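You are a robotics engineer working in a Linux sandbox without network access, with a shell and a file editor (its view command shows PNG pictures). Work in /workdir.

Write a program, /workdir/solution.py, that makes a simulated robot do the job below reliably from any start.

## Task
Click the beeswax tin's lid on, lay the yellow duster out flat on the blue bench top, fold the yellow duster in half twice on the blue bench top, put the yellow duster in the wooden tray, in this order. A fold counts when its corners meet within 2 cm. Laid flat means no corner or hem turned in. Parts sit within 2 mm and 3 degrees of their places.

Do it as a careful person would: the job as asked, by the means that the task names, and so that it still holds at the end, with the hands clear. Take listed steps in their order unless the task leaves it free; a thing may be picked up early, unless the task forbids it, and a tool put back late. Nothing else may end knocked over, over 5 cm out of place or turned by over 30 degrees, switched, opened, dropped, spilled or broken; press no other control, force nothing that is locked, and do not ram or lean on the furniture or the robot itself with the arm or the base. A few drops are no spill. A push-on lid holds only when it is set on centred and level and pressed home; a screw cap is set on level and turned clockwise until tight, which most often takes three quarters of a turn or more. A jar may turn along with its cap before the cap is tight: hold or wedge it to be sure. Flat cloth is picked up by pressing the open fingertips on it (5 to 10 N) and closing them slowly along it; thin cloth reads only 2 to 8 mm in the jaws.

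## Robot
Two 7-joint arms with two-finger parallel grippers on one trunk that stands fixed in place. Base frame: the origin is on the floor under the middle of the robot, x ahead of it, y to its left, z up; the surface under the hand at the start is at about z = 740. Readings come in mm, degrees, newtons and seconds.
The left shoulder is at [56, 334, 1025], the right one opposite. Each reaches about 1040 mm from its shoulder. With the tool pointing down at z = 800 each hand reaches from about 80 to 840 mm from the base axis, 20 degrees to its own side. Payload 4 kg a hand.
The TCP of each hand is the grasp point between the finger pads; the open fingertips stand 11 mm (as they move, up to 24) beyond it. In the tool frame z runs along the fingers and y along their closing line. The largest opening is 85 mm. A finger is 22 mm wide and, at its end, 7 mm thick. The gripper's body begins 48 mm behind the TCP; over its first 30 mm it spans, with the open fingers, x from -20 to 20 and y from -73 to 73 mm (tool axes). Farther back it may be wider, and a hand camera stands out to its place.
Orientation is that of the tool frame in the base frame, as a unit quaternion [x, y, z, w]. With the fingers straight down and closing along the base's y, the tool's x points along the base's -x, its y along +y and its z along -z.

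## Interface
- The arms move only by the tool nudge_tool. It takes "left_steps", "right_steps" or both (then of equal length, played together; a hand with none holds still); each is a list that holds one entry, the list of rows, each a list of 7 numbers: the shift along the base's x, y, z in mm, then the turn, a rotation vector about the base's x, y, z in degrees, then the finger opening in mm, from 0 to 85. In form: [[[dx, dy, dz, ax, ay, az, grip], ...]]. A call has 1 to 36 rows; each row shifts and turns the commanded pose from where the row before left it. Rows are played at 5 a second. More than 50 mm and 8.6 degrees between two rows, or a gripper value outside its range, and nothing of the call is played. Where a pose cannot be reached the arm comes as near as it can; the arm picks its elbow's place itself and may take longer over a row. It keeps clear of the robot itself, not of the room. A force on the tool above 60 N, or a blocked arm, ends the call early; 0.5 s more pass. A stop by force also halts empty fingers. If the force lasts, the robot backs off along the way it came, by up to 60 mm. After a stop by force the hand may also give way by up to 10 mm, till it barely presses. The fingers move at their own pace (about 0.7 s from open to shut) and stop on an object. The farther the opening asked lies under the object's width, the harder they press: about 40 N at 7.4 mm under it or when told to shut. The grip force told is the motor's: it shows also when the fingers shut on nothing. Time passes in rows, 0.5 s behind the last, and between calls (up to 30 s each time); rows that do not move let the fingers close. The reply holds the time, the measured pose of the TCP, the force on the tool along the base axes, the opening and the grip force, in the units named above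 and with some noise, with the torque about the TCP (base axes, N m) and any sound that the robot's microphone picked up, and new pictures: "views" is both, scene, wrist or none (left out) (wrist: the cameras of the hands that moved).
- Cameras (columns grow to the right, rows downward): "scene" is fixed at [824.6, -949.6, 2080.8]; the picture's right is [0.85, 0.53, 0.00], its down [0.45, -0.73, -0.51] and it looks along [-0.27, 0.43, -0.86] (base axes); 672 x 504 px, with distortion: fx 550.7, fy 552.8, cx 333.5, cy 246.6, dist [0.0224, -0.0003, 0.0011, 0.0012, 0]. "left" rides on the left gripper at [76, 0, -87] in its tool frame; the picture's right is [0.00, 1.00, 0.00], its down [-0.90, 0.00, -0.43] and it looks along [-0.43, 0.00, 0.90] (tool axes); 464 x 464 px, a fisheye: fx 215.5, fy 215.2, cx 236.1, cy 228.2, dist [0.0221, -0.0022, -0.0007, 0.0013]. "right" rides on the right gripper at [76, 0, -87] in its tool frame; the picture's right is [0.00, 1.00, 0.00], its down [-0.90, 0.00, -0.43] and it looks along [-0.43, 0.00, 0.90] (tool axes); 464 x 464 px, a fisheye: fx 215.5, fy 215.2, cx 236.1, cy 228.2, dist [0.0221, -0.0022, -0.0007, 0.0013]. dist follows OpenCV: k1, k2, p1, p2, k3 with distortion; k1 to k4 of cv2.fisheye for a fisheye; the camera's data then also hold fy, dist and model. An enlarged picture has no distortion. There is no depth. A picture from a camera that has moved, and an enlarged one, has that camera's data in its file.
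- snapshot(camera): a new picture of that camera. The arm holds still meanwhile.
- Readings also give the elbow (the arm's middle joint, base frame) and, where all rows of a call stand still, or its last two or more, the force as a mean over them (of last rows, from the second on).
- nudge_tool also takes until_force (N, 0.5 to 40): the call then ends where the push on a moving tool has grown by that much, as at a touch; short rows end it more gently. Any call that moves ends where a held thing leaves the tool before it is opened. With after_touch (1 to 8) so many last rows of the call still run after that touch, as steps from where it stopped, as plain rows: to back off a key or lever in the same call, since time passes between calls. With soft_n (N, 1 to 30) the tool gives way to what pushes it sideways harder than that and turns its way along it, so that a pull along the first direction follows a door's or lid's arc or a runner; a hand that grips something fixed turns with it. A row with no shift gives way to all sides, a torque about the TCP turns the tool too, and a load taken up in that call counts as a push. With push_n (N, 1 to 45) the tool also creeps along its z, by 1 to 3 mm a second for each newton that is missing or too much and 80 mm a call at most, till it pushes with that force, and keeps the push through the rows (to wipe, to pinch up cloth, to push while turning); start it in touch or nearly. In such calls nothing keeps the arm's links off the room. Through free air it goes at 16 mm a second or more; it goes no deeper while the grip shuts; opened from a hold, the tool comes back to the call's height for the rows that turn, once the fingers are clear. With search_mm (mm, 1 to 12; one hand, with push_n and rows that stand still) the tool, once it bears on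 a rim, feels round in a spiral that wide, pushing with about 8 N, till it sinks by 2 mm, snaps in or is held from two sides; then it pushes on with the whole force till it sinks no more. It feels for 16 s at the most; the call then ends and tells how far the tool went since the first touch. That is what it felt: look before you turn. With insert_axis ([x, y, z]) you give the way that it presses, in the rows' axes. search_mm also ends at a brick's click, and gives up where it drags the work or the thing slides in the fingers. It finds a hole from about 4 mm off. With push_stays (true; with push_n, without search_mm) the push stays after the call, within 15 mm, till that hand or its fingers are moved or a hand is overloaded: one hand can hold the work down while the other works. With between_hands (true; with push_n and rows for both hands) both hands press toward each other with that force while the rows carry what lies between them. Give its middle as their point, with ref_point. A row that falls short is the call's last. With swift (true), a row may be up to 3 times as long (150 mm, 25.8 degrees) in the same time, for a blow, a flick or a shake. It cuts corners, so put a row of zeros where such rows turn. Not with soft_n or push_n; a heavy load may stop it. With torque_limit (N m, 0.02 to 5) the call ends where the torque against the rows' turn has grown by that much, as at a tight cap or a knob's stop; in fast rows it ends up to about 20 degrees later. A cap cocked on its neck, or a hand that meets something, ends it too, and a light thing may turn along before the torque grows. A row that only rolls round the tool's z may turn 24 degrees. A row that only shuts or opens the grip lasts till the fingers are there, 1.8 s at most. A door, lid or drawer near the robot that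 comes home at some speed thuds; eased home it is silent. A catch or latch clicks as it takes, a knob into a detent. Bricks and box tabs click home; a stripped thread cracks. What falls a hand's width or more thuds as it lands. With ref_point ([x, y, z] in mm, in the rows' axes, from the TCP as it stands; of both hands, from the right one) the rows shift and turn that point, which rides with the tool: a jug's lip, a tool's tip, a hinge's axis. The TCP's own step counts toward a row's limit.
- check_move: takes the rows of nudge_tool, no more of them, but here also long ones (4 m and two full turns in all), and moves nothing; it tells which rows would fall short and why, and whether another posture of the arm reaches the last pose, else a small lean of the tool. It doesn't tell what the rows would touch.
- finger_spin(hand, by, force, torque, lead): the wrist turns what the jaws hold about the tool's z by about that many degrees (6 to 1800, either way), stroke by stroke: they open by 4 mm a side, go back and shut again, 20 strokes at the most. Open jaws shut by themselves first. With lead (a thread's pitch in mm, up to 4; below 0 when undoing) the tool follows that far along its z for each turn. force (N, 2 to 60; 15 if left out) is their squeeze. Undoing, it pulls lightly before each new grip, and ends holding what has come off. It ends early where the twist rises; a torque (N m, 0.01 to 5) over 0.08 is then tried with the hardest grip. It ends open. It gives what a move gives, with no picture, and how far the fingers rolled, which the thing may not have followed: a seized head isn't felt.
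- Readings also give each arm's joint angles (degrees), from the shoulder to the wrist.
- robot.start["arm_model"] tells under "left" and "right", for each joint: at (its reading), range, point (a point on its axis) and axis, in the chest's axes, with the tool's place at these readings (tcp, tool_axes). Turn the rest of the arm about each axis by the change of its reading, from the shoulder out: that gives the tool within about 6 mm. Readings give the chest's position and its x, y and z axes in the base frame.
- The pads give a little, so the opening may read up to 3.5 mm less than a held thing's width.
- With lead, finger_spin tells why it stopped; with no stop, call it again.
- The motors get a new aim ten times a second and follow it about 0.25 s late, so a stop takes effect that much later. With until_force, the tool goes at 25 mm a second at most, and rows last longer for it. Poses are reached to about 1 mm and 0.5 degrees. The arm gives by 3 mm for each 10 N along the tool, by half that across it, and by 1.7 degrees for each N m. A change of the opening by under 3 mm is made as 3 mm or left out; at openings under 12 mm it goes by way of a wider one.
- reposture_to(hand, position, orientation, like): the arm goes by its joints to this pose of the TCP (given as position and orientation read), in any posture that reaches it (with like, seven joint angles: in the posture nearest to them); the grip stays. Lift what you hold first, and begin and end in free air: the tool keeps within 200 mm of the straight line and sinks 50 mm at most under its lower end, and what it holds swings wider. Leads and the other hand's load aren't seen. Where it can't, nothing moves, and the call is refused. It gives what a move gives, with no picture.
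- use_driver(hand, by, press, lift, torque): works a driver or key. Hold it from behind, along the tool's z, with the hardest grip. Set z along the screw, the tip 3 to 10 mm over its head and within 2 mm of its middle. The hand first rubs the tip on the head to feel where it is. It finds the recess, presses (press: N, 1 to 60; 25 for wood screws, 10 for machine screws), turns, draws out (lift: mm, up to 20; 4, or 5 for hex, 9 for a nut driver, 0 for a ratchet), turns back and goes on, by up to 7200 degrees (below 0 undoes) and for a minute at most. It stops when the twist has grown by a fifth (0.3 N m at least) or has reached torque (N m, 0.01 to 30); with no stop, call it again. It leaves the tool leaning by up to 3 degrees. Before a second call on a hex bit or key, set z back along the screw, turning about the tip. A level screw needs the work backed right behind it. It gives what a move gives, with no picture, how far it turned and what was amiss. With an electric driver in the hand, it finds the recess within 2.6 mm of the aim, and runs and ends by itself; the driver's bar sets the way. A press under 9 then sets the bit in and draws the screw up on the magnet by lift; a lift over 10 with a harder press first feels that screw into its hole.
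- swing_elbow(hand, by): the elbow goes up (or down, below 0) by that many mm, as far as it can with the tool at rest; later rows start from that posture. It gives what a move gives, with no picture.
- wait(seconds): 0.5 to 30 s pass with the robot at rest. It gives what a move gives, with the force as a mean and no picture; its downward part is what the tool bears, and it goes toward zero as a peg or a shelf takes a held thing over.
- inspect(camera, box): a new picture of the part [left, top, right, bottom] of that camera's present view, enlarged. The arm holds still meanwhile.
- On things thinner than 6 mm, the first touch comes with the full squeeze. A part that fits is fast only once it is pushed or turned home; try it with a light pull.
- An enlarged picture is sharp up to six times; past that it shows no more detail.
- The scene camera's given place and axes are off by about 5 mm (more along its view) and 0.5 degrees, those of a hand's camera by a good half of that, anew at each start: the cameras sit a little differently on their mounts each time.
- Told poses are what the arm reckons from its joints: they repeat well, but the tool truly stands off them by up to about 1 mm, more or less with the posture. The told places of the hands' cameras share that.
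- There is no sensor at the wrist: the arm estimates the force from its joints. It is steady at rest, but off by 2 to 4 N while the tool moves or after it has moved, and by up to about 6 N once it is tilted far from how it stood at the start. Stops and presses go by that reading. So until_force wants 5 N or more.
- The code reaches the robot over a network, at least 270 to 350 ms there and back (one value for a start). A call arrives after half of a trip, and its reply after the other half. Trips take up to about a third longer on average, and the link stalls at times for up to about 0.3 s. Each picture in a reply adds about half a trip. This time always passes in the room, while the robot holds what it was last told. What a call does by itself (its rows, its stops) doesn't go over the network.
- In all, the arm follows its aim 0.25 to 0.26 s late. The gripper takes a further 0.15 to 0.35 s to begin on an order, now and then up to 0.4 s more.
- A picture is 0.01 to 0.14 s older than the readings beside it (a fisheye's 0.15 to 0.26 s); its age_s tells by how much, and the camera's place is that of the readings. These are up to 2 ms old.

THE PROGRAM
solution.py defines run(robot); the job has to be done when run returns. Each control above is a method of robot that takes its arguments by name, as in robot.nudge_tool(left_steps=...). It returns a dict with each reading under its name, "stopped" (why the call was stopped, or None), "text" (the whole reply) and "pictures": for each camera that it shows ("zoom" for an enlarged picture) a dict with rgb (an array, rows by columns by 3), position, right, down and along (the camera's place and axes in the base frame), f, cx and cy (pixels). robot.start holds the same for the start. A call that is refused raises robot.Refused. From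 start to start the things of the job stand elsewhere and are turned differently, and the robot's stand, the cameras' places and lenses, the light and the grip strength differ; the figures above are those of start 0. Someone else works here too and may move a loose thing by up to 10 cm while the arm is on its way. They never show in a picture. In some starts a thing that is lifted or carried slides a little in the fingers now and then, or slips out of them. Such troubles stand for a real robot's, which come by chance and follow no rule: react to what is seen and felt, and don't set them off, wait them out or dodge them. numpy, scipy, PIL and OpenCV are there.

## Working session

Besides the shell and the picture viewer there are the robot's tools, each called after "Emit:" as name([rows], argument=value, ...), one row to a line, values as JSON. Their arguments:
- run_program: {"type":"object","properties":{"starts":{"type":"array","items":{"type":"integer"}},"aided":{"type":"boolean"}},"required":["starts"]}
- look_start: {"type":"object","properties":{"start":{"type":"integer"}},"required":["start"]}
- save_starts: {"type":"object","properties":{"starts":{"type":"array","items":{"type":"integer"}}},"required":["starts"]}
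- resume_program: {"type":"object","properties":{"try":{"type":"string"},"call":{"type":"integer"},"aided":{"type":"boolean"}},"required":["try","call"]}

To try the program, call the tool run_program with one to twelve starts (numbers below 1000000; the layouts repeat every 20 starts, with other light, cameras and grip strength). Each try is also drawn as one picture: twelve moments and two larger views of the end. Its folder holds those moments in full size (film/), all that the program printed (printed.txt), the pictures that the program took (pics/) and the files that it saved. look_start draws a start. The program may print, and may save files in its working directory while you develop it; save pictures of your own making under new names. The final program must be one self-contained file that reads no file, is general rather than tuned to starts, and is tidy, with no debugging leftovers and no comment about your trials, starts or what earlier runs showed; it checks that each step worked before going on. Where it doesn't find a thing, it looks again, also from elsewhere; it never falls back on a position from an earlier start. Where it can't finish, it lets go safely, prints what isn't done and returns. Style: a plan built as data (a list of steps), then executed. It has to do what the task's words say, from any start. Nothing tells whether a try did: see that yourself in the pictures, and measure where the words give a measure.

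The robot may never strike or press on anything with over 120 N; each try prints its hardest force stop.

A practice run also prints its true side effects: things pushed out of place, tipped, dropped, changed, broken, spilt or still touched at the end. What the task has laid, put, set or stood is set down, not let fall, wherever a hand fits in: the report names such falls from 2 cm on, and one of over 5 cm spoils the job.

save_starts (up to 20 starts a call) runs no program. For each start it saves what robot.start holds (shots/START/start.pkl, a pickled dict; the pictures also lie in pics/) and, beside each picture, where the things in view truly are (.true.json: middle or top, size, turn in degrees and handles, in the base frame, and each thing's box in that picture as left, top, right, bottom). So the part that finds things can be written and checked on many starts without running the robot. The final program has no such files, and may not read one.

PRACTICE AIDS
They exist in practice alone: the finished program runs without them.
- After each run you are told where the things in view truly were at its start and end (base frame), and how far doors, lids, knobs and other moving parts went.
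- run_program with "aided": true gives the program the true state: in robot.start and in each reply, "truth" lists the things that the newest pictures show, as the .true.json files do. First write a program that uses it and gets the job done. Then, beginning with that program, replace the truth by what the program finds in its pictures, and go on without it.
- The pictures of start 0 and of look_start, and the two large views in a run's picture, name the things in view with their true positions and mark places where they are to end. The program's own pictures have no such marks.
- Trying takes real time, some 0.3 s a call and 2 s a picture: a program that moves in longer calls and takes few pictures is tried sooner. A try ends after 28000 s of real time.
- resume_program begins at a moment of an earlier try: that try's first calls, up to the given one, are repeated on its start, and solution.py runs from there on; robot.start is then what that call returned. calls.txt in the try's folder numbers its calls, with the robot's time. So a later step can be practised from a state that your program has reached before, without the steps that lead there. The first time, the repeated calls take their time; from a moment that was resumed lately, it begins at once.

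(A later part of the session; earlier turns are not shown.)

Emit:
run_program(starts=[40,41,42,43,44,45,46,47,48,49,50,51], aided=true)

```text
start 40: the program ran to its end; ended at 432 s after 217 calls; force stops 0; side effects: none; picture: runs/045_start40/film.png
truly, at the start (base frame, mm): beeswax tin middle [400.0, 65.0, 754.0], turned -149.0 degrees; beeswax lid middle [342.0, 334.0, 745.0], turned -174.0 degrees; yellow duster middle [342.0, -72.0, 762.0], its own corners [[388.0, -55.0, 741.0], [457.0, -100.0, 750.0], [348.0, -43.0, 794.0], [301.0, -14.0, 741.0]], 21% lying open; blue bench top top [528.0, -60.0, 740.0], turned -90.0 degrees; duster tray top [391.0, -471.0, 745.0], turned -87.0 degrees; pink t-shirt middle [698.0, 376.0, 776.0], its own corners (two of the hem, then the upper outer ends) [[628.0, 373.0, 746.0], [689.0, 374.0, 746.0], [728.0, 279.0, 745.0], [641.0, 456.0, 749.0]], the middle of its top edge [783.0, 377.0, 747.0], 19% lying open; wash basket middle [693.0, 370.0, 777.0], turned -90.0 degrees
truly, at the end (base frame, mm): beeswax tin middle [400.0, 65.0, 754.0], turned -149.0 degrees; beeswax lid middle [342.0, 334.0, 745.0], turned -174.0 degrees; yellow duster middle [435.0, -154.0, 742.0], its own corners [[348.0, 16.0, 741.0], [359.0, -320.0, 749.0], [386.0, -334.0, 743.0], [349.0, 0.0, 743.0]], 52% lying open; blue bench top top [528.0, -60.0, 740.0], turned -90.0 degrees; duster tray top [391.0, -471.0, 745.0], turned -87.0 degrees; wooden tray middle [391.0, -471.0, 755.0], turned -87.0 degrees; folded pink t-shirt middle [655.0, -484.0, 771.0], turned -89.0 degrees; folded pink t-shirt middle [665.0, -480.0, 750.0], turned -91.0 degrees
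CAP

start 41: the program ran to its end; ended at 441 s after 225 calls; force stops 0; side effects: none; picture: runs/045_start41/film.png
truly, at the start (base frame, mm): beeswax tin middle [406.0, 381.0, 754.0], turned -22.0 degrees; beeswax lid middle [425.0, 507.0, 745.0], turned -43.0 degrees; yellow duster middle [431.0, -94.0, 761.0], its own corners [[470.0, -41.0, 741.0], [548.0, -124.0, 747.0], [393.0, -53.0, 784.0], [352.0, -20.0, 741.0]], 22% lying open; blue bench top top [628.0, -10.0, 740.0], turned -90.0 degrees; duster tray top [483.0, -326.0, 745.0], turned -95.0 degrees
truly, at the end (base frame, mm): beeswax tin middle [406.0, 381.0, 754.0], turned -22.0 degrees; beeswax lid middle [425.0, 507.0, 745.0], turned -43.0 degrees; yellow duster middle [435.0, 35.0, 734.0], its own corners [[550.0, -120.0, 741.0], [324.0, -130.0, 674.0], [321.0, 200.0, 676.0], [585.0, 194.0, 742.0]], 79% lying open; blue bench top top [628.0, -10.0, 740.0], turned -90.0 degrees; duster tray top [483.0, -326.0, 745.0], turned -95.0 degrees; wooden tray middle [483.0, -326.0, 755.0], turned -95.0 degrees
CAP

start 42: the program ran to its end; ended at 423 s after 219 calls; force stops 0; side effects: none; picture: runs/045_start42/film.png
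truly, at the start (base frame, mm): beeswax tin middle [595.0, 121.0, 754.0], turned 84.0 degrees; beeswax lid middle [478.0, 414.0, 745.0], turned -96.0 degrees; yellow duster middle [505.0, -70.0, 763.0], its own corners [[553.0, -32.0, 741.0], [623.0, -86.0, 752.0], [476.0, -38.0, 794.0], [430.0, 15.0, 741.0]], 21% lying open; blue bench top top [678.0, -60.0, 740.0], turned -90.0 degrees; duster tray top [531.0, -469.0, 745.0], turned -96.0 degrees
truly, at the end (base frame, mm): beeswax tin middle [595.0, 121.0, 754.0], turned 84.0 degrees; beeswax lid middle [478.0, 414.0, 745.0], turned -96.0 degrees; yellow duster middle [478.0, -126.0, 733.0], its own corners [[374.0, 45.0, 674.0], [623.0, 13.0, 769.0], [631.0, -298.0, 745.0], [370.0, -283.0, 666.0]], 81% lying open; blue bench top top [678.0, -60.0, 740.0], turned -90.0 degrees; duster tray top [531.0, -469.0, 745.0], turned -96.0 degrees; wooden tray middle [531.0, -469.0, 755.0], turned -96.0 degrees
CAP

start 43: the program ran to its end; ended at 485 s after 249 calls; force stops 0; side effects: none; picture: runs/045_start43/film.png
truly, at the start (base frame, mm): beeswax tin middle [380.0, 350.0, 754.0], turned -36.0 degrees; beeswax lid middle [357.0, 452.0, 745.0], turned -20.0 degrees; yellow duster middle [407.0, -17.0, 760.0], its own corners [[459.0, 17.0, 741.0], [531.0, -26.0, 748.0], [340.0, 8.0, 783.0], [308.0, 40.0, 741.0]], 22% lying open; blue bench top top [578.0, -10.0, 740.0], turned -90.0 degrees; duster tray top [427.0, -437.0, 745.0], turned -91.0 degrees
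truly, at the end (base frame, mm): beeswax tin middle [380.0, 350.0, 754.0], turned -36.0 degrees; beeswax lid middle [357.0, 452.0, 745.0], turned -20.0 degrees; yellow duster middle [438.0, -426.0, 753.0], its own corners [[373.0, -327.0, 749.0], [357.0, -360.0, 752.0], [355.0, -357.0, 754.0], [370.0, -353.0, 751.0]], 25% lying open; blue bench top top [578.0, -10.0, 740.0], turned -90.0 degrees; duster tray top [427.0, -437.0, 745.0], turned -91.0 degrees; wooden tray middle [427.0, -437.0, 755.0], turned -91.0 degrees; pink t-shirt middle [748.0, 426.0, 776.0], its own corners (two of the hem, then the upper outer ends) [[678.0, 423.0, 746.0], [739.0, 424.0, 746.0], [778.0, 329.0, 745.0], [691.0, 506.0, 749.0]], the middle of its top edge [833.0, 427.0, 747.0], 19% lying open
CAP

start 44: the program ran to its end; ended at 453 s after 222 calls; force stops 0; side effects: none; picture: runs/045_start44/film.png
truly, at the start (base frame, mm): beeswax tin middle [323.0, 221.0, 754.0], turned -9.0 degrees; beeswax lid middle [322.0, 316.0, 745.0], turned -171.0 degrees; yellow duster middle [310.0, -59.0, 762.0], its own corners [[353.0, -1.0, 741.0], [420.0, -91.0, 743.0], [278.0, -15.0, 786.0], [219.0, 17.0, 756.0]], 21% lying open; blue bench top top [528.0, -60.0, 740.0], turned -90.0 degrees; duster tray top [388.0, -473.0, 745.0], turned -96.0 degrees; pink t-shirt middle [698.0, 375.0, 776.0], its own corners (two of the hem, then the upper outer ends) [[628.0, 373.0, 746.0], [689.0, 374.0, 746.0], [728.0, 279.0, 745.0], [641.0, 456.0, 749.0]], the middle of its top edge [783.0, 377.0, 747.0], 19% lying open; wash basket middle [693.0, 370.0, 777.0], turned -90.0 degrees
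truly, at the end (base frame, mm): beeswax tin middle [323.0, 221.0, 754.0], turned -9.0 degrees; beeswax lid middle [322.0, 316.0, 745.0], turned -171.0 degrees; yellow duster middle [385.0, -472.0, 754.0], its own corners [[466.0, -394.0, 747.0], [456.0, -393.0, 748.0], [459.0, -387.0, 749.0], [458.0, -402.0, 752.0]], 24% lying open; blue bench top top [528.0, -60.0, 740.0], turned -90.0 degrees; duster tray top [388.0, -473.0, 745.0], turned -96.0 degrees; wooden tray middle [388.0, -473.0, 755.0], turned -96.0 degrees; folded pink t-shirt middle [655.0, -485.0, 771.0], turned -89.0 degrees; folded pink t-shirt middle [665.0, -481.0, 750.0], turned -91.0 degrees; pink t-shirt middle [698.0, 375.0, 776.0], its own corners (two of the hem, then the upper outer ends) [[628.0, 373.0, 746.0], [689.0, 374.0, 746.0], [728.0, 279.0, 745.0], [641.0, 456.0, 749.0]], the middle of its top edge [783.0, 377.0, 747.0], 19% lying open; wash basket middle [693.0, 370.0, 777.0], turned -90.0 degrees
lay the duster out flat: an arm fell short of its goal
Done.

start 45: the program ran to its end; ended at 405 s after 204 calls; force stops 0; side effects: none; picture: runs/045_start45/film.png
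truly, at the start (base frame, mm): beeswax tin middle [448.0, 374.0, 754.0], turned 67.0 degrees; beeswax lid middle [430.0, 583.0, 745.0], turned 178.0 degrees; yellow duster middle [398.0, -13.0, 760.0], its own corners [[438.0, 36.0, 741.0], [511.0, -43.0, 741.0], [371.0, 24.0, 782.0], [320.0, 69.0, 710.0]], 22% lying open; blue bench top top [628.0, 40.0, 740.0], turned -90.0 degrees; duster tray top [489.0, -358.0, 745.0], turned -94.0 degrees
truly, at the end (base frame, mm): beeswax tin middle [448.0, 374.0, 754.0], turned 67.0 degrees; beeswax lid middle [430.0, 583.0, 745.0], turned 178.0 degrees; yellow duster middle [610.0, -33.0, 752.0], its own corners [[484.0, 114.0, 741.0], [584.0, 68.0, 741.0], [683.0, -89.0, 741.0], [518.0, -42.0, 763.0]], 33% lying open; blue bench top top [628.0, 40.0, 740.0], turned -90.0 degrees; duster tray top [490.0, -358.0, 745.0], turned -94.0 degrees; wooden tray middle [490.0, -358.0, 755.0], turned -94.0 degrees
CAP

start 46: the program ran to its end; ended at 410 s after 206 calls; force stops 0; side effects: none; picture: runs/045_start46/film.png
truly, at the start (base frame, mm): beeswax tin middle [473.0, 363.0, 754.0], turned -121.0 degrees; beeswax lid middle [441.0, 494.0, 745.0], turned 71.0 degrees; yellow duster middle [495.0, -76.0, 761.0], its own corners [[550.0, -58.0, 741.0], [607.0, -109.0, 741.0], [477.0, -41.0, 789.0], [414.0, 11.0, 741.0]], 23% lying open; blue bench top top [678.0, -10.0, 740.0], turned -90.0 degrees; duster tray top [523.0, -404.0, 745.0], turned -95.0 degrees
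truly, at the end (base frame, mm): beeswax tin middle [473.0, 363.0, 754.0], turned -121.0 degrees; beeswax lid middle [441.0, 494.0, 745.0], turned 71.0 degrees; yellow duster middle [674.0, -34.0, 748.0], its own corners [[827.0, -152.0, 741.0], [810.0, 65.0, 741.0], [547.0, 95.0, 741.0], [510.0, -171.0, 742.0]], 64% lying open; blue bench top top [678.0, -10.0, 740.0], turned -90.0 degrees; duster tray top [523.0, -404.0, 745.0], turned -95.0 degrees; wooden tray middle [523.0, -404.0, 755.0], turned -95.0 degrees
CAP

start 47: the program ran to its end; ended at 410 s after 208 calls; force stops 0; side effects: none; picture: runs/045_start47/film.png
truly, at the start (base frame, mm): beeswax tin middle [493.0, 283.0, 754.0], turned -9.0 degrees; beeswax lid middle [410.0, 443.0, 745.0], turned 58.0 degrees; yellow duster middle [425.0, -65.0, 759.0], its own corners [[462.0, -10.0, 741.0], [544.0, -85.0, 741.0], [397.0, -27.0, 789.0], [397.0, 20.0, 741.0]], 22% lying open; blue bench top top [628.0, -10.0, 740.0], turned -90.0 degrees; duster tray top [491.0, -460.0, 745.0], turned -91.0 degrees; pink t-shirt middle [798.0, 425.0, 776.0], its own corners (two of the hem, then the upper outer ends) [[728.0, 423.0, 746.0], [789.0, 424.0, 746.0], [828.0, 329.0, 745.0], [741.0, 506.0, 749.0]], the middle of its top edge [883.0, 427.0, 747.0], 19% lying open; wash basket middle [793.0, 420.0, 777.0], turned -90.0 degrees
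truly, at the end (base frame, mm): beeswax tin middle [493.0, 283.0, 754.0], turned -9.0 degrees; beeswax lid middle [410.0, 443.0, 745.0], turned 58.0 degrees; yellow duster middle [615.0, 17.0, 748.0], its own corners [[605.0, 227.0, 741.0], [616.0, 31.0, 741.0], [560.0, -197.0, 741.0], [644.0, 64.0, 741.0]], 43% lying open; blue bench top top [628.0, -10.0, 740.0], turned -90.0 degrees; duster tray top [491.0, -460.0, 745.0], turned -91.0 degrees; wooden tray middle [491.0, -460.0, 755.0], turned -91.0 degrees
CAP

start 48: the program ran to its end; ended at 423 s after 199 calls; force stops 0; side effects: none; picture: runs/045_start48/film.png
truly, at the start (base frame, mm): beeswax tin middle [421.0, 158.0, 754.0], turned -163.0 degrees; beeswax lid middle [379.0, 302.0, 745.0], turned 162.0 degrees; yellow duster middle [337.0, -4.0, 761.0], its own corners [[374.0, 42.0, 741.0], [456.0, -35.0, 750.0], [317.0, 27.0, 785.0], [254.0, 99.0, 741.0]], 22% lying open; blue bench top top [528.0, -10.0, 740.0], turned -90.0 degrees; duster tray top [380.0, -414.0, 745.0], turned -94.0 degrees; pink t-shirt middle [698.0, 425.0, 776.0], its own corners (two of the hem, then the upper outer ends) [[628.0, 423.0, 746.0], [689.0, 424.0, 746.0], [728.0, 329.0, 745.0], [641.0, 506.0, 749.0]], the middle of its top edge [783.0, 427.0, 747.0], 19% lying open; wash basket middle [693.0, 420.0, 777.0], turned -90.0 degrees
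truly, at the end (base frame, mm): beeswax tin middle [421.0, 158.0, 754.0], turned -163.0 degrees; beeswax lid middle [379.0, 302.0, 745.0], turned 162.0 degrees; yellow duster middle [335.0, -76.0, 733.0], its own corners [[496.0, -244.0, 741.0], [496.0, 88.0, 746.0], [220.0, 92.0, 673.0], [219.0, -239.0, 674.0]], 84% lying open; blue bench top top [528.0, -10.0, 740.0], turned -90.0 degrees; duster tray top [380.0, -414.0, 745.0], turned -94.0 degrees; wooden tray middle [380.0, -414.0, 755.0], turned -94.0 degrees; folded pink t-shirt middle [655.0, -435.0, 771.0], turned -89.0 degrees; folded pink t-shirt middle [665.0, -431.0, 750.0], turned -91.0 degrees
CAP

start 49: the program ran to its end; ended at 418 s after 214 calls; force stops 0; side effects: none; picture: runs/045_start49/film.png
truly, at the start (base frame, mm): beeswax tin middle [446.0, 88.0, 754.0], turned -104.0 degrees; beeswax lid middle [411.0, 249.0, 745.0], turned -35.0 degrees; yellow duster middle [440.0, -221.0, 761.0], its own corners [[475.0, -160.0, 741.0], [558.0, -252.0, 744.0], [412.0, -189.0, 799.0], [359.0, -136.0, 741.0]], 21% lying open; blue bench top top [628.0, -160.0, 740.0], turned -90.0 degrees; duster tray top [477.0, -574.0, 745.0], turned -84.0 degrees; pink t-shirt middle [798.0, 276.0, 776.0], its own corners (two of the hem, then the upper outer ends) [[728.0, 273.0, 746.0], [789.0, 274.0, 746.0], [828.0, 179.0, 745.0], [741.0, 356.0, 749.0]], the middle of its top edge [883.0, 277.0, 747.0], 19% lying open
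truly, at the end (base frame, mm): beeswax tin middle [446.0, 88.0, 754.0], turned -104.0 degrees; beeswax lid middle [411.0, 249.0, 745.0], turned -35.0 degrees; yellow duster middle [633.0, -185.0, 744.0], its own corners [[768.0, -41.0, 742.0], [676.0, -263.0, 741.0], [458.0, -338.0, 743.0], [498.0, -17.0, 741.0]], 79% lying open; blue bench top top [628.0, -160.0, 740.0], turned -90.0 degrees; duster tray top [477.0, -574.0, 745.0], turned -84.0 degrees; wooden tray middle [477.0, -574.0, 755.0], turned -84.0 degrees
lay the duster out flat: the pinch did not take the cloth well
CAP

start 50: the program ran to its end; ended at 288 s after 152 calls; force stops 0; side effects: none; picture: runs/045_start50/film.png
truly, at the start (base frame, mm): beeswax tin middle [369.0, 455.0, 754.0], turned 32.0 degrees; beeswax lid middle [380.0, 320.0, 745.0], turned 149.0 degrees; yellow duster middle [387.0, -122.0, 763.0], its own corners [[420.0, -77.0, 741.0], [500.0, -141.0, 741.0], [359.0, -85.0, 790.0], [350.0, -51.0, 741.0]], 21% lying open; blue bench top top [578.0, -60.0, 740.0], turned -90.0 degrees; duster tray top [414.0, -450.0, 745.0], turned -90.0 degrees; pink t-shirt middle [748.0, 376.0, 776.0], its own corners (two of the hem, then the upper outer ends) [[678.0, 373.0, 746.0], [739.0, 374.0, 746.0], [778.0, 279.0, 745.0], [691.0, 456.0, 749.0]], the middle of its top edge [833.0, 377.0, 747.0], 19% lying open; wash basket middle [743.0, 370.0, 777.0], turned -90.0 degrees
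truly, at the end (base frame, mm): beeswax tin middle [369.0, 455.0, 754.0], turned 32.0 degrees; beeswax lid middle [380.0, 320.0, 745.0], turned 149.0 degrees; yellow duster middle [419.0, -436.0, 751.0], its own corners [[342.0, -357.0, 752.0], [338.0, -361.0, 748.0], [338.0, -361.0, 747.0], [343.0, -360.0, 746.0]], 24% lying open; blue bench top top [578.0, -60.0, 740.0], turned -90.0 degrees; duster tray top [414.0, -450.0, 745.0], turned -90.0 degrees; wooden tray middle [414.0, -450.0, 755.0], turned -90.0 degrees; folded pink t-shirt middle [705.0, -484.0, 771.0], turned -89.0 degrees; folded pink t-shirt middle [715.0, -480.0, 750.0], turned -91.0 degrees
Done.

start 51: the program ran to its end; ended at 419 s after 197 calls; force stops 0; side effects: none; picture: runs/045_start51/film.png
truly, at the start (base frame, mm): beeswax tin middle [466.0, 39.0, 754.0], turned -71.0 degrees; beeswax lid middle [320.0, 204.0, 745.0], turned -135.0 degrees; yellow duster middle [312.0, -114.0, 760.0], its own corners [[363.0, -78.0, 741.0], [432.0, -149.0, 741.0], [239.0, -83.0, 774.0], [212.0, -52.0, 710.0]], 22% lying open; blue bench top top [528.0, -110.0, 740.0], turned -90.0 degrees; duster tray top [383.0, -520.0, 745.0], turned -85.0 degrees; pink t-shirt middle [698.0, 325.0, 776.0], its own corners (two of the hem, then the upper outer ends) [[628.0, 323.0, 746.0], [689.0, 324.0, 746.0], [728.0, 229.0, 745.0], [641.0, 406.0, 749.0]], the middle of its top edge [783.0, 327.0, 747.0], 19% lying open; wash basket middle [693.0, 320.0, 777.0], turned -90.0 degrees
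truly, at the end (base frame, mm): beeswax tin middle [466.0, 39.0, 754.0], turned -71.0 degrees; beeswax lid middle [320.0, 204.0, 745.0], turned -135.0 degrees; yellow duster middle [666.0, -91.0, 747.0], its own corners [[530.0, -127.0, 746.0], [702.0, -195.0, 741.0], [610.0, -94.0, 741.0], [649.0, 114.0, 741.0]], 54% lying open; blue bench top top [528.0, -110.0, 740.0], turned -90.0 degrees; duster tray top [383.0, -520.0, 745.0], turned -85.0 degrees; wooden tray middle [383.0, -520.0, 755.0], turned -85.0 degrees; folded pink t-shirt middle [655.0, -535.0, 771.0], turned -89.0 degrees; folded pink t-shirt middle [665.0, -531.0, 750.0], turned -91.0 degrees
CAP
```

```bash
cd /workdir/dev; ls; wc -l core.py see.py plan.py job.py; python3 sm.py '045_start*' 2>&1 | head -200
```

```text
big.py
brief.py
colors.py
core.py
d.png
dbg.py
draw.py
e1.py
e2.py
ed.py
f.sh
heaps.py
job.py
kin.py
lb.sh
ld.py
lg.sh
lg2.sh
log.txt
looks.py
mk.sh
mock.py
multi.py
old
old2
old3
old4
old5
old6
pic.py
plan.py
res.py
s.png
s1.png
s2.png
scene0.png
scene12.png
scene18.png
scene6.png
see.py
sh.py
sheet.py
show.py
sj.py
sm.py
st.py
t1.py
t10.py
t11.py
t12.py
t13.py
t14.py
t2.py
t3.py
t4.py
t5.py
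t6.py
t7.py
t8.py
t9.py
tv.py
v025
xp.py
xp2.py
xp3.py
  296 core.py
  387 see.py
  247 plan.py
  460 job.py
 1390 total
===== 045_start40
 1 #9 t26 A0.22 h0.51 000 fl[60] s172,179,118,144 | o0.21 [83,131,77,96,67,178] => tip tn97 g2.8/25
 2 #26 t61 A0.47 h0.37 000 fl[] s350,164,375,61 | o0.44 [257,211,223,160,83,417] => tip tn-30 g2.8/24
 3 #45 t100 A0.48 h0.62 000 fl[68] s290,286,341,41 | o0.46 [284,245,232,272,51,318] => pair225 tn22 g2.4/25 2.4/25 taut222
 4 #66 t145 A0.94 h0.77 000 fl[34,10] s334,299,324,297 | o0.88 [270,326,322,298,423,435] => pair273 tn0 g2.4/25 2.8/9 FWD
 5 #85 t181 A0.86 h0.75 000 fl[] s329,278,325,271 | o0.84 [290,329,291,326,443,432] => slide_in tn0
 6 #99 t199 A1.04 h1.00 100 fl[] s334,332,325,333 | o1.0 [335,335,332,327,472,467] => fold_once tn-1 g2.4/25 2.8/11
 7 #117 t235 A0.55 h0.69 000 fl[20] s332,174,336,166 | o0.54 [66,334,23,336,359,311] => pair285 tn-0 g4.8/3 2.4/25 (rp)
 8 #143 t296 A0.58 h0.63 000 fl[50,46,39] s276,280,337,116 | o0.54 [266,328,20,306,315,309] => pair233 tn-64 g2.4/25 2.4/25 taut227
 9 #164 t338 A0.88 h0.68 000 fl[33] s336,296,296,299 | o0.83 [265,308,338,267,425,403] => pair293 tn-1 g2.4/25 2.4/25 FWD
10 #183 t371 A0.86 h0.74 000 fl[] s330,275,334,274 | o0.85 [334,286,331,283,439,436] => slide_in tn0
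11 #197 t389 A1.05 h1.00 100 fl[] s330,336,331,338 | o1.0 [334,338,334,336,474,475] => fold_once tn0 g2.4/25 2.4/25
12 #217 t429 A0.53 h0.69 000 fl[30,18] s338,162,334,166 | o0.52 [336,31,336,16,352,320]
===== 045_start41
 1 #11 t26 A0.23 h0.48 000 fl[43] s192,172,129,162 | o0.22 [114,174,68,120,89,222] => tip tn113 g10.8/35
 2 #28 t61 A0.43 h0.43 000 fl[] s407,32,422,24 | o0.41 [223,169,267,212,56,428] => pair154 tn-43 g2.4/35 3.5/9 taut175
 3 #49 t105 A0.91 h0.94 000 fl[50] s330,319,288,265 | o0.87 [265,333,310,209,352,420] => pair285 tn-0 g2.4/35 2.4/35 FWD
 4 #68 t141 A0.83 h0.76 000 fl[] s328,262,330,270 | o0.82 [283,332,275,325,433,428] => slide_in tn0
 5 #82 t161 A1.04 h1.00 100 fl[] s334,334,330,335 | o1.0 [337,337,330,326,475,466] => fold_once tn1 g2.4/35 2.4/35
 6 #102 t198 A0.52 h0.68 010 fl[] s335,166,334,166 | o0.53 [4,336,4,334,337,333] 50T1 => fold_again tn-90 g2.4/34 3.5/35
 7 #123 t241 A0.27 h0.52 001 fl[] s170,168,165,163 | o0.25 [11,10,16,8,10,18] => put_away tn-93 g8.1/34
 8 #142 t272 A0.29 h0.54 000 fl[20] s170,160,174,173 | o0.27 [3,22,24,4,22,7] => tip tn-135 g1.9/35
 9 #162 t313 A0.39 h0.51 000 fl[65,51] s243,132,266,152 | o0.37 [56,200,140,158,253,128] => pair197 tn-69 g2.7/34 5.9/12 taut199
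10 #183 t355 A0.44 h0.55 000 fl[45] s276,316,27,274 | o0.42 [74,202,232,272,276,228] => pair201 tn-47 g3.2/35 5.9/23 taut201
11 #202 t395 A0.81 h0.88 000 fl[20] s330,279,256,289 | o0.79 [276,333,277,190,378,370] => pair289 tn2 g2.4/34 2.4/35 FWD (rp)
12 #225 t438 A0.81 h0.65 000 fl[] s329,239,330,256 | o0.79 [236,330,272,316,399,422]
===== 045_start42
 1 #9 t25 A0.21 h0.41 000 fl[56,25] s190,172,99,174 | o0.21 [89,160,88,132,94,218] => tip tn-39 g3.6/23
 2 #26 t58 A0.41 h0.54 000 fl[] s377,28,378,13 | o0.4 [263,258,172,152,20,315] => pair125 tn-64 g2.4/22 3.6/23 taut125
 3 #45 t97 A0.53 h0.71 000 fl[44,15] s265,111,274,297 | o0.52 [59,281,273,270,284,318] => pair229 tn80 g2.4/22 2.4/23 taut218
 4 #64 t135 A0.86 h0.70 000 fl[32] s330,298,287,300 | o0.85 [335,293,262,269,395,421] => pair285 tn-2 g2.4/23 2.4/23 FWD
 5 #85 t172 A0.82 h0.74 000 fl[] s326,262,331,265 | o0.83 [328,280,335,280,435,433] => slide_in tn0
 6 #99 t191 A1.04 h1.00 100 fl[] s330,332,332,334 | o1.0 [334,335,336,338,477,473] => fold_once tn1 g2.4/23 2.4/23
 7 #119 t229 A0.52 h0.68 010 fl[] s338,164,334,164 | o0.52 [335,4,337,3,339,333] 78T2 => fold_again tn-90 g4.0/23 3.6/23
 8 #138 t263 A0.27 h0.57 001 fl[15] s164,164,154,166 | o0.27 [15,28,29,2,30,13] => put_away tn-13 g10.4/19
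 9 #158 t297 A0.29 h0.57 000 fl[33,14,9] s201,151,158,151 | o0.27 [43,65,23,4,22,42] => tip tn45 g2.0/23
10 #177 t338 A0.44 h0.62 000 fl[66,65,11] s277,108,227,282 | o0.42 [229,281,159,203,223,127] => pair214 tn67 g2.8/23 2.0/23 taut254
11 #198 t383 A0.81 h0.69 000 fl[29,27] s330,272,300,290 | o0.8 [278,243,271,336,410,380] => pair289 tn-4 g2.4/22 2.8/23 FWD
12 #219 t420 A0.81 h0.73 000 fl[] s327,257,321,257 | o0.81 [268,312,273,328,434,403]
===== 045_start43
 1 #9 t24 A0.23 h0.51 000 fl[44,15] s170,167,106,193 | o0.22 [84,197,62,153,127,233] => tip tn98 g3.9/9
 2 #26 t60 A0.39 h0.43 000 fl[] s316,130,348,80 | o0.37 [266,180,230,141,92,396] => pair125 tn20 g6.4/16 2.3/25 taut222
 3 #45 t103 A0.39 h0.48 000 fl[] s358,54,307,158 | o0.38 [231,225,296,183,118,372] => tip tn101 g3.2/25 (rp)
 4 #66 t151 A0.46 h0.74 000 fl[] s317,65,342,165 | o0.44 [268,230,141,104,66,368] => pair188 tn2 g2.1/9 2.8/25 taut251
 5 #85 t192 A0.99 h0.92 000 fl[] s331,288,319,306 | o0.95 [277,306,332,289,440,410] => pair285 tn-10 g2.8/10 2.3/25 FWD
 6 #106 t228 A0.83 h0.69 000 fl[] s330,228,332,269 | o0.81 [301,257,322,263,438,370] => slide_in tn0
 7 #120 t246 A1.04 h0.96 000 fl[] s330,292,331,337 | o1.0 [301,305,330,337,474,424] => pair233 tn89 g2.3/25 2.3/25 taut227 FWD
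 8 #140 t284 A0.78 h0.69 000 fl[] s296,251,337,283 | o0.78 [286,300,273,326,420,403] => slide_in tn0
 9 #154 t304 A0.99 h0.90 000 fl[15] s286,337,338,335 | o0.94 [286,300,333,330,471,405] => pair293 tn3 g2.3/25 2.3/25 FWD
10 #173 t339 A0.80 h0.73 000 fl[] s334,259,330,245 | o0.79 [257,327,276,331,421,424] => slide_in tn0
11 #187 t359 A1.06 h1.00 100 fl[] s330,334,334,333 | o1.0 [329,328,335,335,477,461] => fold_once tn-2 g2.3/24 2.3/21
12 #205 t396 A0.53 h0.68 010 fl[] s335,166,338,167 | o0.51 [4,332,4,332,335,329] 50T2 => fold_again tn-90 g2.8/24 2.8/25
13 #226 t438 A0.27 h0.55 001 fl[16] s169,166,146,168 | o0.26 [18,5,13,11,18,12] => put_away tn-3 g7.1/4
14 #249 t484 A0.27 h0.63 000 fl[27,16,14] s187,156,152,164 | o0.25 [37,4,16,26,35,15]
===== 045_start44
 1 #9 t24 A0.23 h0.60 000 fl[51,23] s201,168,124,149 | o0.21 [112,167,74,136,89,229] => tip tn98 g1.5/40
 2 #26 t58 A0.44 h0.61 000 fl[49,31,15] s416,78,371,37 | o0.42 [325,290,184,129,57,407] => pair153 tn18 g2.7/17 6.5/20 taut151
 3 #45 t97 A0.35 h0.52 000 fl[64] s315,178,268,81 | o0.34 [301,274,161,175,34,312] => pair252 tn35 g2.3/40 2.7/11 slack280 !an arm fell short of its goal (rp)
 4 #69 t150 A0.39 h0.50 000 fl[18,11] s306,248,331,26 | o0.37 [288,275,241,225,27,281] => tip tn-23 g2.3/40
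 5 #86 t185 A0.49 h0.70 000 fl[] s350,169,340,115 | o0.46 [194,263,153,237,137,407] => pair132 tn-3 g1.5/40 1.9/8 taut170 (rp) (rp)
 6 #108 t245 A0.57 h0.66 000 fl[] s239,265,185,330 | o0.53 [253,326,173,94,125,333] => pair285 tn79 g2.3/40 2.3/40
 7 #128 t288 A0.90 h0.75 000 fl[46] s333,288,332,301 | o0.84 [264,328,251,329,418,417] => pair293 tn1 g2.3/39 5.7/24 FWD
 8 #149 t324 A0.86 h0.77 000 fl[] s335,271,338,271 | o0.84 [276,334,283,326,432,433] => slide_in tn0
 9 #163 t343 A1.07 h1.00 100 fl[] s331,338,335,338 | o1.0 [336,336,336,329,474,471] => fold_once tn-0 g2.3/40 2.3/40
10 #183 t382 A0.54 h0.68 010 fl[] s339,169,339,167 | o0.52 [2,336,7,330,337,329] 78T1 => fold_again tn-90 g3.0/40 3.4/40
11 #202 t418 A0.27 h0.53 001 fl[] s167,162,163,168 | o0.25 [10,12,14,9,21,4] => put_away tn-94 g4.6/40
12 #221 t449 A0.24 h0.57 001 fl[15,10,10,10] s146,146,170,164 | o0.24 [10,7,15,12,10,10] IN TRAY
===== 045_start45
 1 #11 t27 A0.22 h0.39 000 fl[48] s193,140,120,147 | o0.22 [108,161,99,126,79,224] => tip tn89 g3.6/31
 2 #30 t63 A0.43 h0.44 000 fl[] s395,92,356,58 | o0.41 [262,203,190,158,69,388] => tip tn20 g2.9/10 (rp)
 3 #49 t108 A0.33 h0.88 000 fl[45,18] s309,131,320,48 | o0.33 [130,40,296,304,122,324] => pair281 tn12 g2.3/31 6.5/16
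 4 #68 t148 A0.63 h0.64 000 fl[50] s236,173,344,302 | o0.59 [119,225,265,308,331,292] => pair221 tn61 g2.3/30 2.3/31 taut210
 5 #89 t187 A0.77 h0.59 000 fl[32] s278,302,266,305 | o0.73 [231,270,254,295,360,381] => pair229 tn-85 g2.3/31 2.3/31 taut226 FWD
 6 #111 t230 A0.83 h0.78 000 fl[12] s305,268,331,266 | o0.81 [277,284,299,323,419,416] => slide_in tn0
 7 #125 t248 A1.05 h1.00 100 fl[] s329,335,334,334 | o1.0 [335,330,330,330,471,465] => fold_once tn4 g2.3/31 2.3/31 (rp)
 8 #147 t293 A0.53 h0.68 010 fl[] s337,164,338,166 | o0.53 [5,331,4,333,336,328] 50T1 => fold_again tn-90 g2.9/31 4.3/30
 9 #166 t333 A0.28 h0.55 001 fl[] s185,158,166,163 | o0.27 [21,15,7,26,27,11] => put_away tn-89 g10.8/31
10 #186 t365 A0.27 h0.55 000 fl[] s166,152,160,189 | o0.26 [8,23,6,25,28,20] => tip tn45 g2.0/31
11 #204 t402 A0.34 h0.34 000 fl[59,16] s331,66,269,117 | o0.33 [110,186,173,161,284,130]
===== 045_start46
 1 #11 t27 A0.24 h0.51 000 fl[64,43,21,15] s166,176,131,176 | o0.23 [76,154,95,153,89,227] => tip tn111 g2.3/43
 2 #28 t62 A0.58 h0.81 000 fl[] s336,224,328,102 | o0.55 [133,325,225,272,209,401] => pair181 tn62 g4.1/9 2.0/43 slack278
 3 #47 t105 A1.00 h1.00 000 fl[] s335,328,326,304 | o0.95 [336,303,325,328,456,458] => pair289 tn1 g2.3/43 2.3/43 FWD
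 4 #68 t143 A0.84 h0.74 000 fl[] s330,271,330,270 | o0.82 [332,283,331,277,432,435] => slide_in tn0
 5 #82 t162 A1.05 h1.00 100 fl[] s331,338,331,334 | o1.0 [335,333,332,336,474,471] => fold_once tn0 g2.9/11 2.9/9
 6 #100 t197 A0.53 h0.68 010 fl[] s335,169,335,167 | o0.52 [336,2,334,3,336,334] 78T2 => fold_again tn90 g3.5/42 5.2/5
 7 #124 t249 A0.27 h0.54 001 fl[] s168,168,163,170 | o0.25 [11,2,6,7,10,8] => put_away tn-97 g13.6/41
 8 #144 t281 A0.28 h0.55 000 fl[42,12] s181,154,170,172 | o0.26 [31,31,5,4,4,30] => tip tn-165 g2.0/43
 9 #162 t316 A0.44 h0.47 000 fl[64] s365,164,282,48 | o0.42 [207,256,108,165,58,356] => pair115 tn-16 g2.0/43 2.9/14 taut117 (rp)
10 #185 t366 A0.48 h0.58 000 fl[97] s269,243,246,148 | o0.46 [282,249,65,174,181,308] => pair194 tn-3 g3.2/17 2.0/42 taut212
11 #206 t407 A0.67 h0.93 000 fl[29] s267,317,246,249 | o0.64 [218,265,269,318,373,382]
===== 045_start47
 1 #11 t27 A0.24 h0.47 000 fl[52,26] s158,184,129,145 | o0.22 [111,165,67,72,83,181] => tip tn-75 g2.4/40
 2 #28 t60 A0.36 h0.70 000 fl[17,15] s354,118,252,176 | o0.35 [176,325,9,276,267,333] => pair153 tn6 g2.4/40 4.8/21 taut150
 3 #47 t98 A0.46 h0.58 000 fl[38] s114,251,230,280 | o0.43 [276,112,171,207,330,196] => pair197 tn63 g2.8/40 2.8/10 taut199
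 4 #68 t143 A0.79 h0.77 000 fl[36] s292,301,262,292 | o0.74 [263,268,290,291,401,384] => pair224 tn7 g2.4/39 1.2/40 taut269 FWD
 5 #90 t184 A0.62 h0.68 000 fl[] s91,383,323,288 | o0.6 [324,291,217,294,85,398] => pair261 tn-18 g2.4/40 2.4/39 taut243
 6 #113 t228 A0.98 h0.98 000 fl[] s329,322,297,318 | o0.93 [292,326,327,317,456,436] => pair281 tn-4 g2.4/40 2.4/40 FWD
 7 #134 t266 A0.84 h0.74 000 fl[] s334,269,326,263 | o0.82 [325,281,318,260,431,409] => slide_in tn0
 8 #148 t285 A1.06 h1.00 100 fl[] s334,337,326,334 | o1.0 [326,335,331,333,470,467] => fold_once tn-2 g2.4/40 2.4/40
 9 #166 t320 A0.53 h0.68 010 fl[] s338,165,339,166 | o0.53 [331,7,330,4,334,327] 50T2 => fold_again tn-90 g2.0/40 5.2/5
10 #189 t374 A0.30 h0.58 000 fl[37] s177,173,160,170 | o0.29 [10,85,23,99,86,98] => tip tn115 g2.0/40
11 #208 t408 A0.44 h0.42 000 fl[18] s434,160,344,8 | o0.43 [196,235,274,168,426,43]
===== 045_start48
 1 #9 t24 A0.22 h0.55 000 fl[52,25] s192,165,122,169 | o0.22 [113,156,105,133,74,243] => tip tn97 g2.8/9
 2 #26 t61 A0.53 h0.55 000 fl[] s392,79,290,226 | o0.51 [294,203,268,167,105,430] => pair246 tn40 g3.2/15 2.4/33 taut271
 3 #45 t105 A0.83 h0.83 000 fl[] s329,292,305,236 | o0.8 [326,186,283,313,342,424] => pair285 tn12 g2.4/33 2.4/32 FWD
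 4 #64 t139 A0.82 h0.73 000 fl[] s332,258,323,265 | o0.82 [331,277,325,269,427,427] => slide_in tn0
 5 #78 t158 A1.04 h1.00 100 fl[] s331,331,326,335 | o1.0 [333,335,329,334,473,468] => fold_once tn-0 g2.4/33 2.8/8
 6 #96 t195 A0.53 h0.69 000 fl[27,23] s333,131,336,177 | o0.52 [335,75,334,53,374,289] => pair289 tn-5 g2.4/34 2.8/33
 7 #116 t236 A0.58 h0.63 000 fl[45] s285,108,337,285 | o0.57 [324,257,319,20,324,309] => pair289 tn-47 g2.4/32 6.4/9 (rp) (rp)
 8 #137 t296 A0.49 h0.52 000 fl[44] s216,123,349,240 | o0.48 [189,214,313,24,312,206] => pair221 tn-5 g2.4/32 1.6/33 taut234
 9 #158 t341 A0.66 h0.69 000 fl[28] s331,174,322,213 | o0.64 [332,132,310,164,369,338] => pair285 tn3 g2.4/33 2.4/33
10 #180 t384 A0.94 h0.75 000 fl[33] s335,299,334,303 | o0.9 [329,270,338,268,432,425] => pair289 tn-0 g2.4/33 2.4/32 FWD
11 #199 t420 A0.84 h0.74 000 fl[] s330,269,334,270 | o0.84 [332,286,331,285,440,435]
===== 045_start49
 1 #9 t23 A0.23 h0.44 000 fl[56] s195,169,126,149 | o0.21 [124,168,95,118,90,230] => tip tn20 g3.6/36
 2 #26 t58 A0.40 h0.81 000 fl[42] s276,80,324,158 | o0.37 [60,307,116,276,274,325] => pair232 tn-6 g2.4/36 3.2/36 slack279
 3 #45 t99 A0.38 h0.52 000 fl[56] s260,42,357,254 | o0.36 [151,246,202,217,96,297] => pair173 tn55 g2.4/35 1.2/37 taut216 LEFT
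 4 #69 t146 A0.55 h0.50 000 fl[104,39] s217,325,60,388 | o0.52 [154,152,267,314,67,405] => pair135 tn-80 g27.2/0 24.8/0 !the pinch did not take the cloth well
 5 #83 t169 A0.53 h0.57 000 fl[103,40] s212,315,71,358 | o0.51 [127,122,264,311,71,377] => pair283 tn-76 g9.5/31 3.2/36
 6 #102 t207 A0.70 h0.73 000 fl[114] s321,300,321,157 | o0.65 [317,132,265,275,211,389] => pair277 tn31 g2.4/36 2.4/36 FWD
 7 #123 t244 A0.81 h0.74 000 fl[] s332,264,322,250 | o0.8 [313,273,324,266,424,411] => slide_in tn0
 8 #137 t263 A1.05 h1.00 100 fl[] s327,331,325,331 | o1.0 [322,326,324,330,466,455] => fold_once tn-3 g2.4/36 2.4/36
 9 #157 t301 A0.53 h0.68 010 fl[] s334,166,335,163 | o0.5 [322,18,331,3,330,323] 50T1 => fold_again tn-91 g4.1/36 3.6/36
10 #178 t341 A0.29 h0.57 000 fl[] s166,167,166,162 | o0.27 [34,2,29,6,34,30] => tip tn-60 g2.4/13
11 #196 t377 A0.46 h0.55 000 fl[] s393,125,306,74 | o0.45 [204,180,148,214,360,90] => pair117 tn-15 g2.4/36 2.4/10 taut112
12 #214 t415 A0.83 h0.66 000 fl[49] s325,323,220,301 | o0.79 [240,231,323,271,429,304]
===== 045_start50
 1 #11 t26 A0.22 h0.52 000 fl[56] s185,168,114,138 | o0.21 [102,159,60,75,79,175] => tip tn94 g3.2/35
 2 #30 t62 A0.52 h0.44 000 fl[] s422,188,337,20 | o0.5 [205,234,195,218,32,420] => pair133 tn49 g2.5/35 2.5/35 taut126 (rp)
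 3 #51 t110 A0.74 h0.70 000 fl[] s242,300,203,326 | o0.71 [240,222,176,273,251,372] => pair237 tn89 g2.1/35 2.5/34 taut233 FWD
 4 #71 t145 A0.78 h0.73 000 fl[] s327,250,333,252 | o0.77 [275,332,279,327,431,430] => slide_in tn0
 5 #85 t164 A1.05 h1.00 100 fl[] s330,334,334,335 | o1.0 [331,333,338,335,475,470] => fold_once tn-0 g2.5/35 2.5/34
 6 #105 t202 A0.53 h0.68 010 fl[] s336,165,334,169 | o0.49 [5,335,3,336,338,333] 78T2 => fold_again tn-90 g4.4/35 6.5/27 (rp)
 7 #130 t251 A0.27 h0.55 001 fl[14] s184,146,162,158 | o0.26 [19,2,6,17,21,4] => put_away tn-0 g4.4/35
 8 #151 t285 A0.26 h0.55 001 fl[] s169,142,161,170 | o0.24 [7,1,5,7,8,5] IN TRAY
===== 045_start51
 1 #9 t24 A0.23 h0.47 000 fl[27,25,19] s187,142,117,178 | o0.22 [99,207,76,156,128,242] => tip tn0 g3.9/44
 2 #26 t60 A0.29 h0.55 000 fl[16] s321,138,246,55 | o0.27 [110,313,127,99,205,195] => tip tn30 g2.8/44
 3 #43 t96 A0.43 h0.47 000 fl[33] s303,74,332,171 | o0.4 [248,270,80,143,102,348] => pair293 tn6 g2.8/12 3.7/8
 4 #61 t137 A0.47 h0.70 000 fl[34] s296,373,2,326 | o0.45 [304,264,284,322,48,325] => pair233 tn54 g3.9/44 2.1/44 taut221 (rp) (rp)
 5 #83 t198 A0.50 h0.56 000 fl[41,28] s101,297,279,284 | o0.48 [280,169,211,284,124,299] => pair217 tn-74 g2.8/16 2.3/43 taut203
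 6 #104 t241 A0.87 h0.72 000 fl[37] s330,288,300,274 | o0.83 [286,240,331,287,414,394] => pair285 tn6 g2.8/12 2.3/44 FWD (rp)
 7 #125 t287 A0.84 h0.73 000 fl[] s330,266,332,260 | o0.83 [329,273,327,282,433,427] => slide_in tn0
 8 #139 t306 A1.05 h1.00 100 fl[] s331,336,326,332 | o1.0 [327,333,332,337,474,466] => fold_once tn-1 g2.3/44 2.1/44
 9 #159 t344 A0.53 h0.69 010 fl[] s341,168,334,164 | o0.53 [335,5,335,4,339,331] 50T2 => fold_again tn-90 g2.1/44 3.7/44
10 #178 t379 A0.31 h0.57 000 fl[41] s187,163,166,167 | o0.29 [13,95,16,89,105,79] => tip tn-45 g2.3/44
11 #197 t416 A0.57 h0.54 000 fl[] s295,228,234,194 | o0.54 [185,137,212,269,87,314]
```

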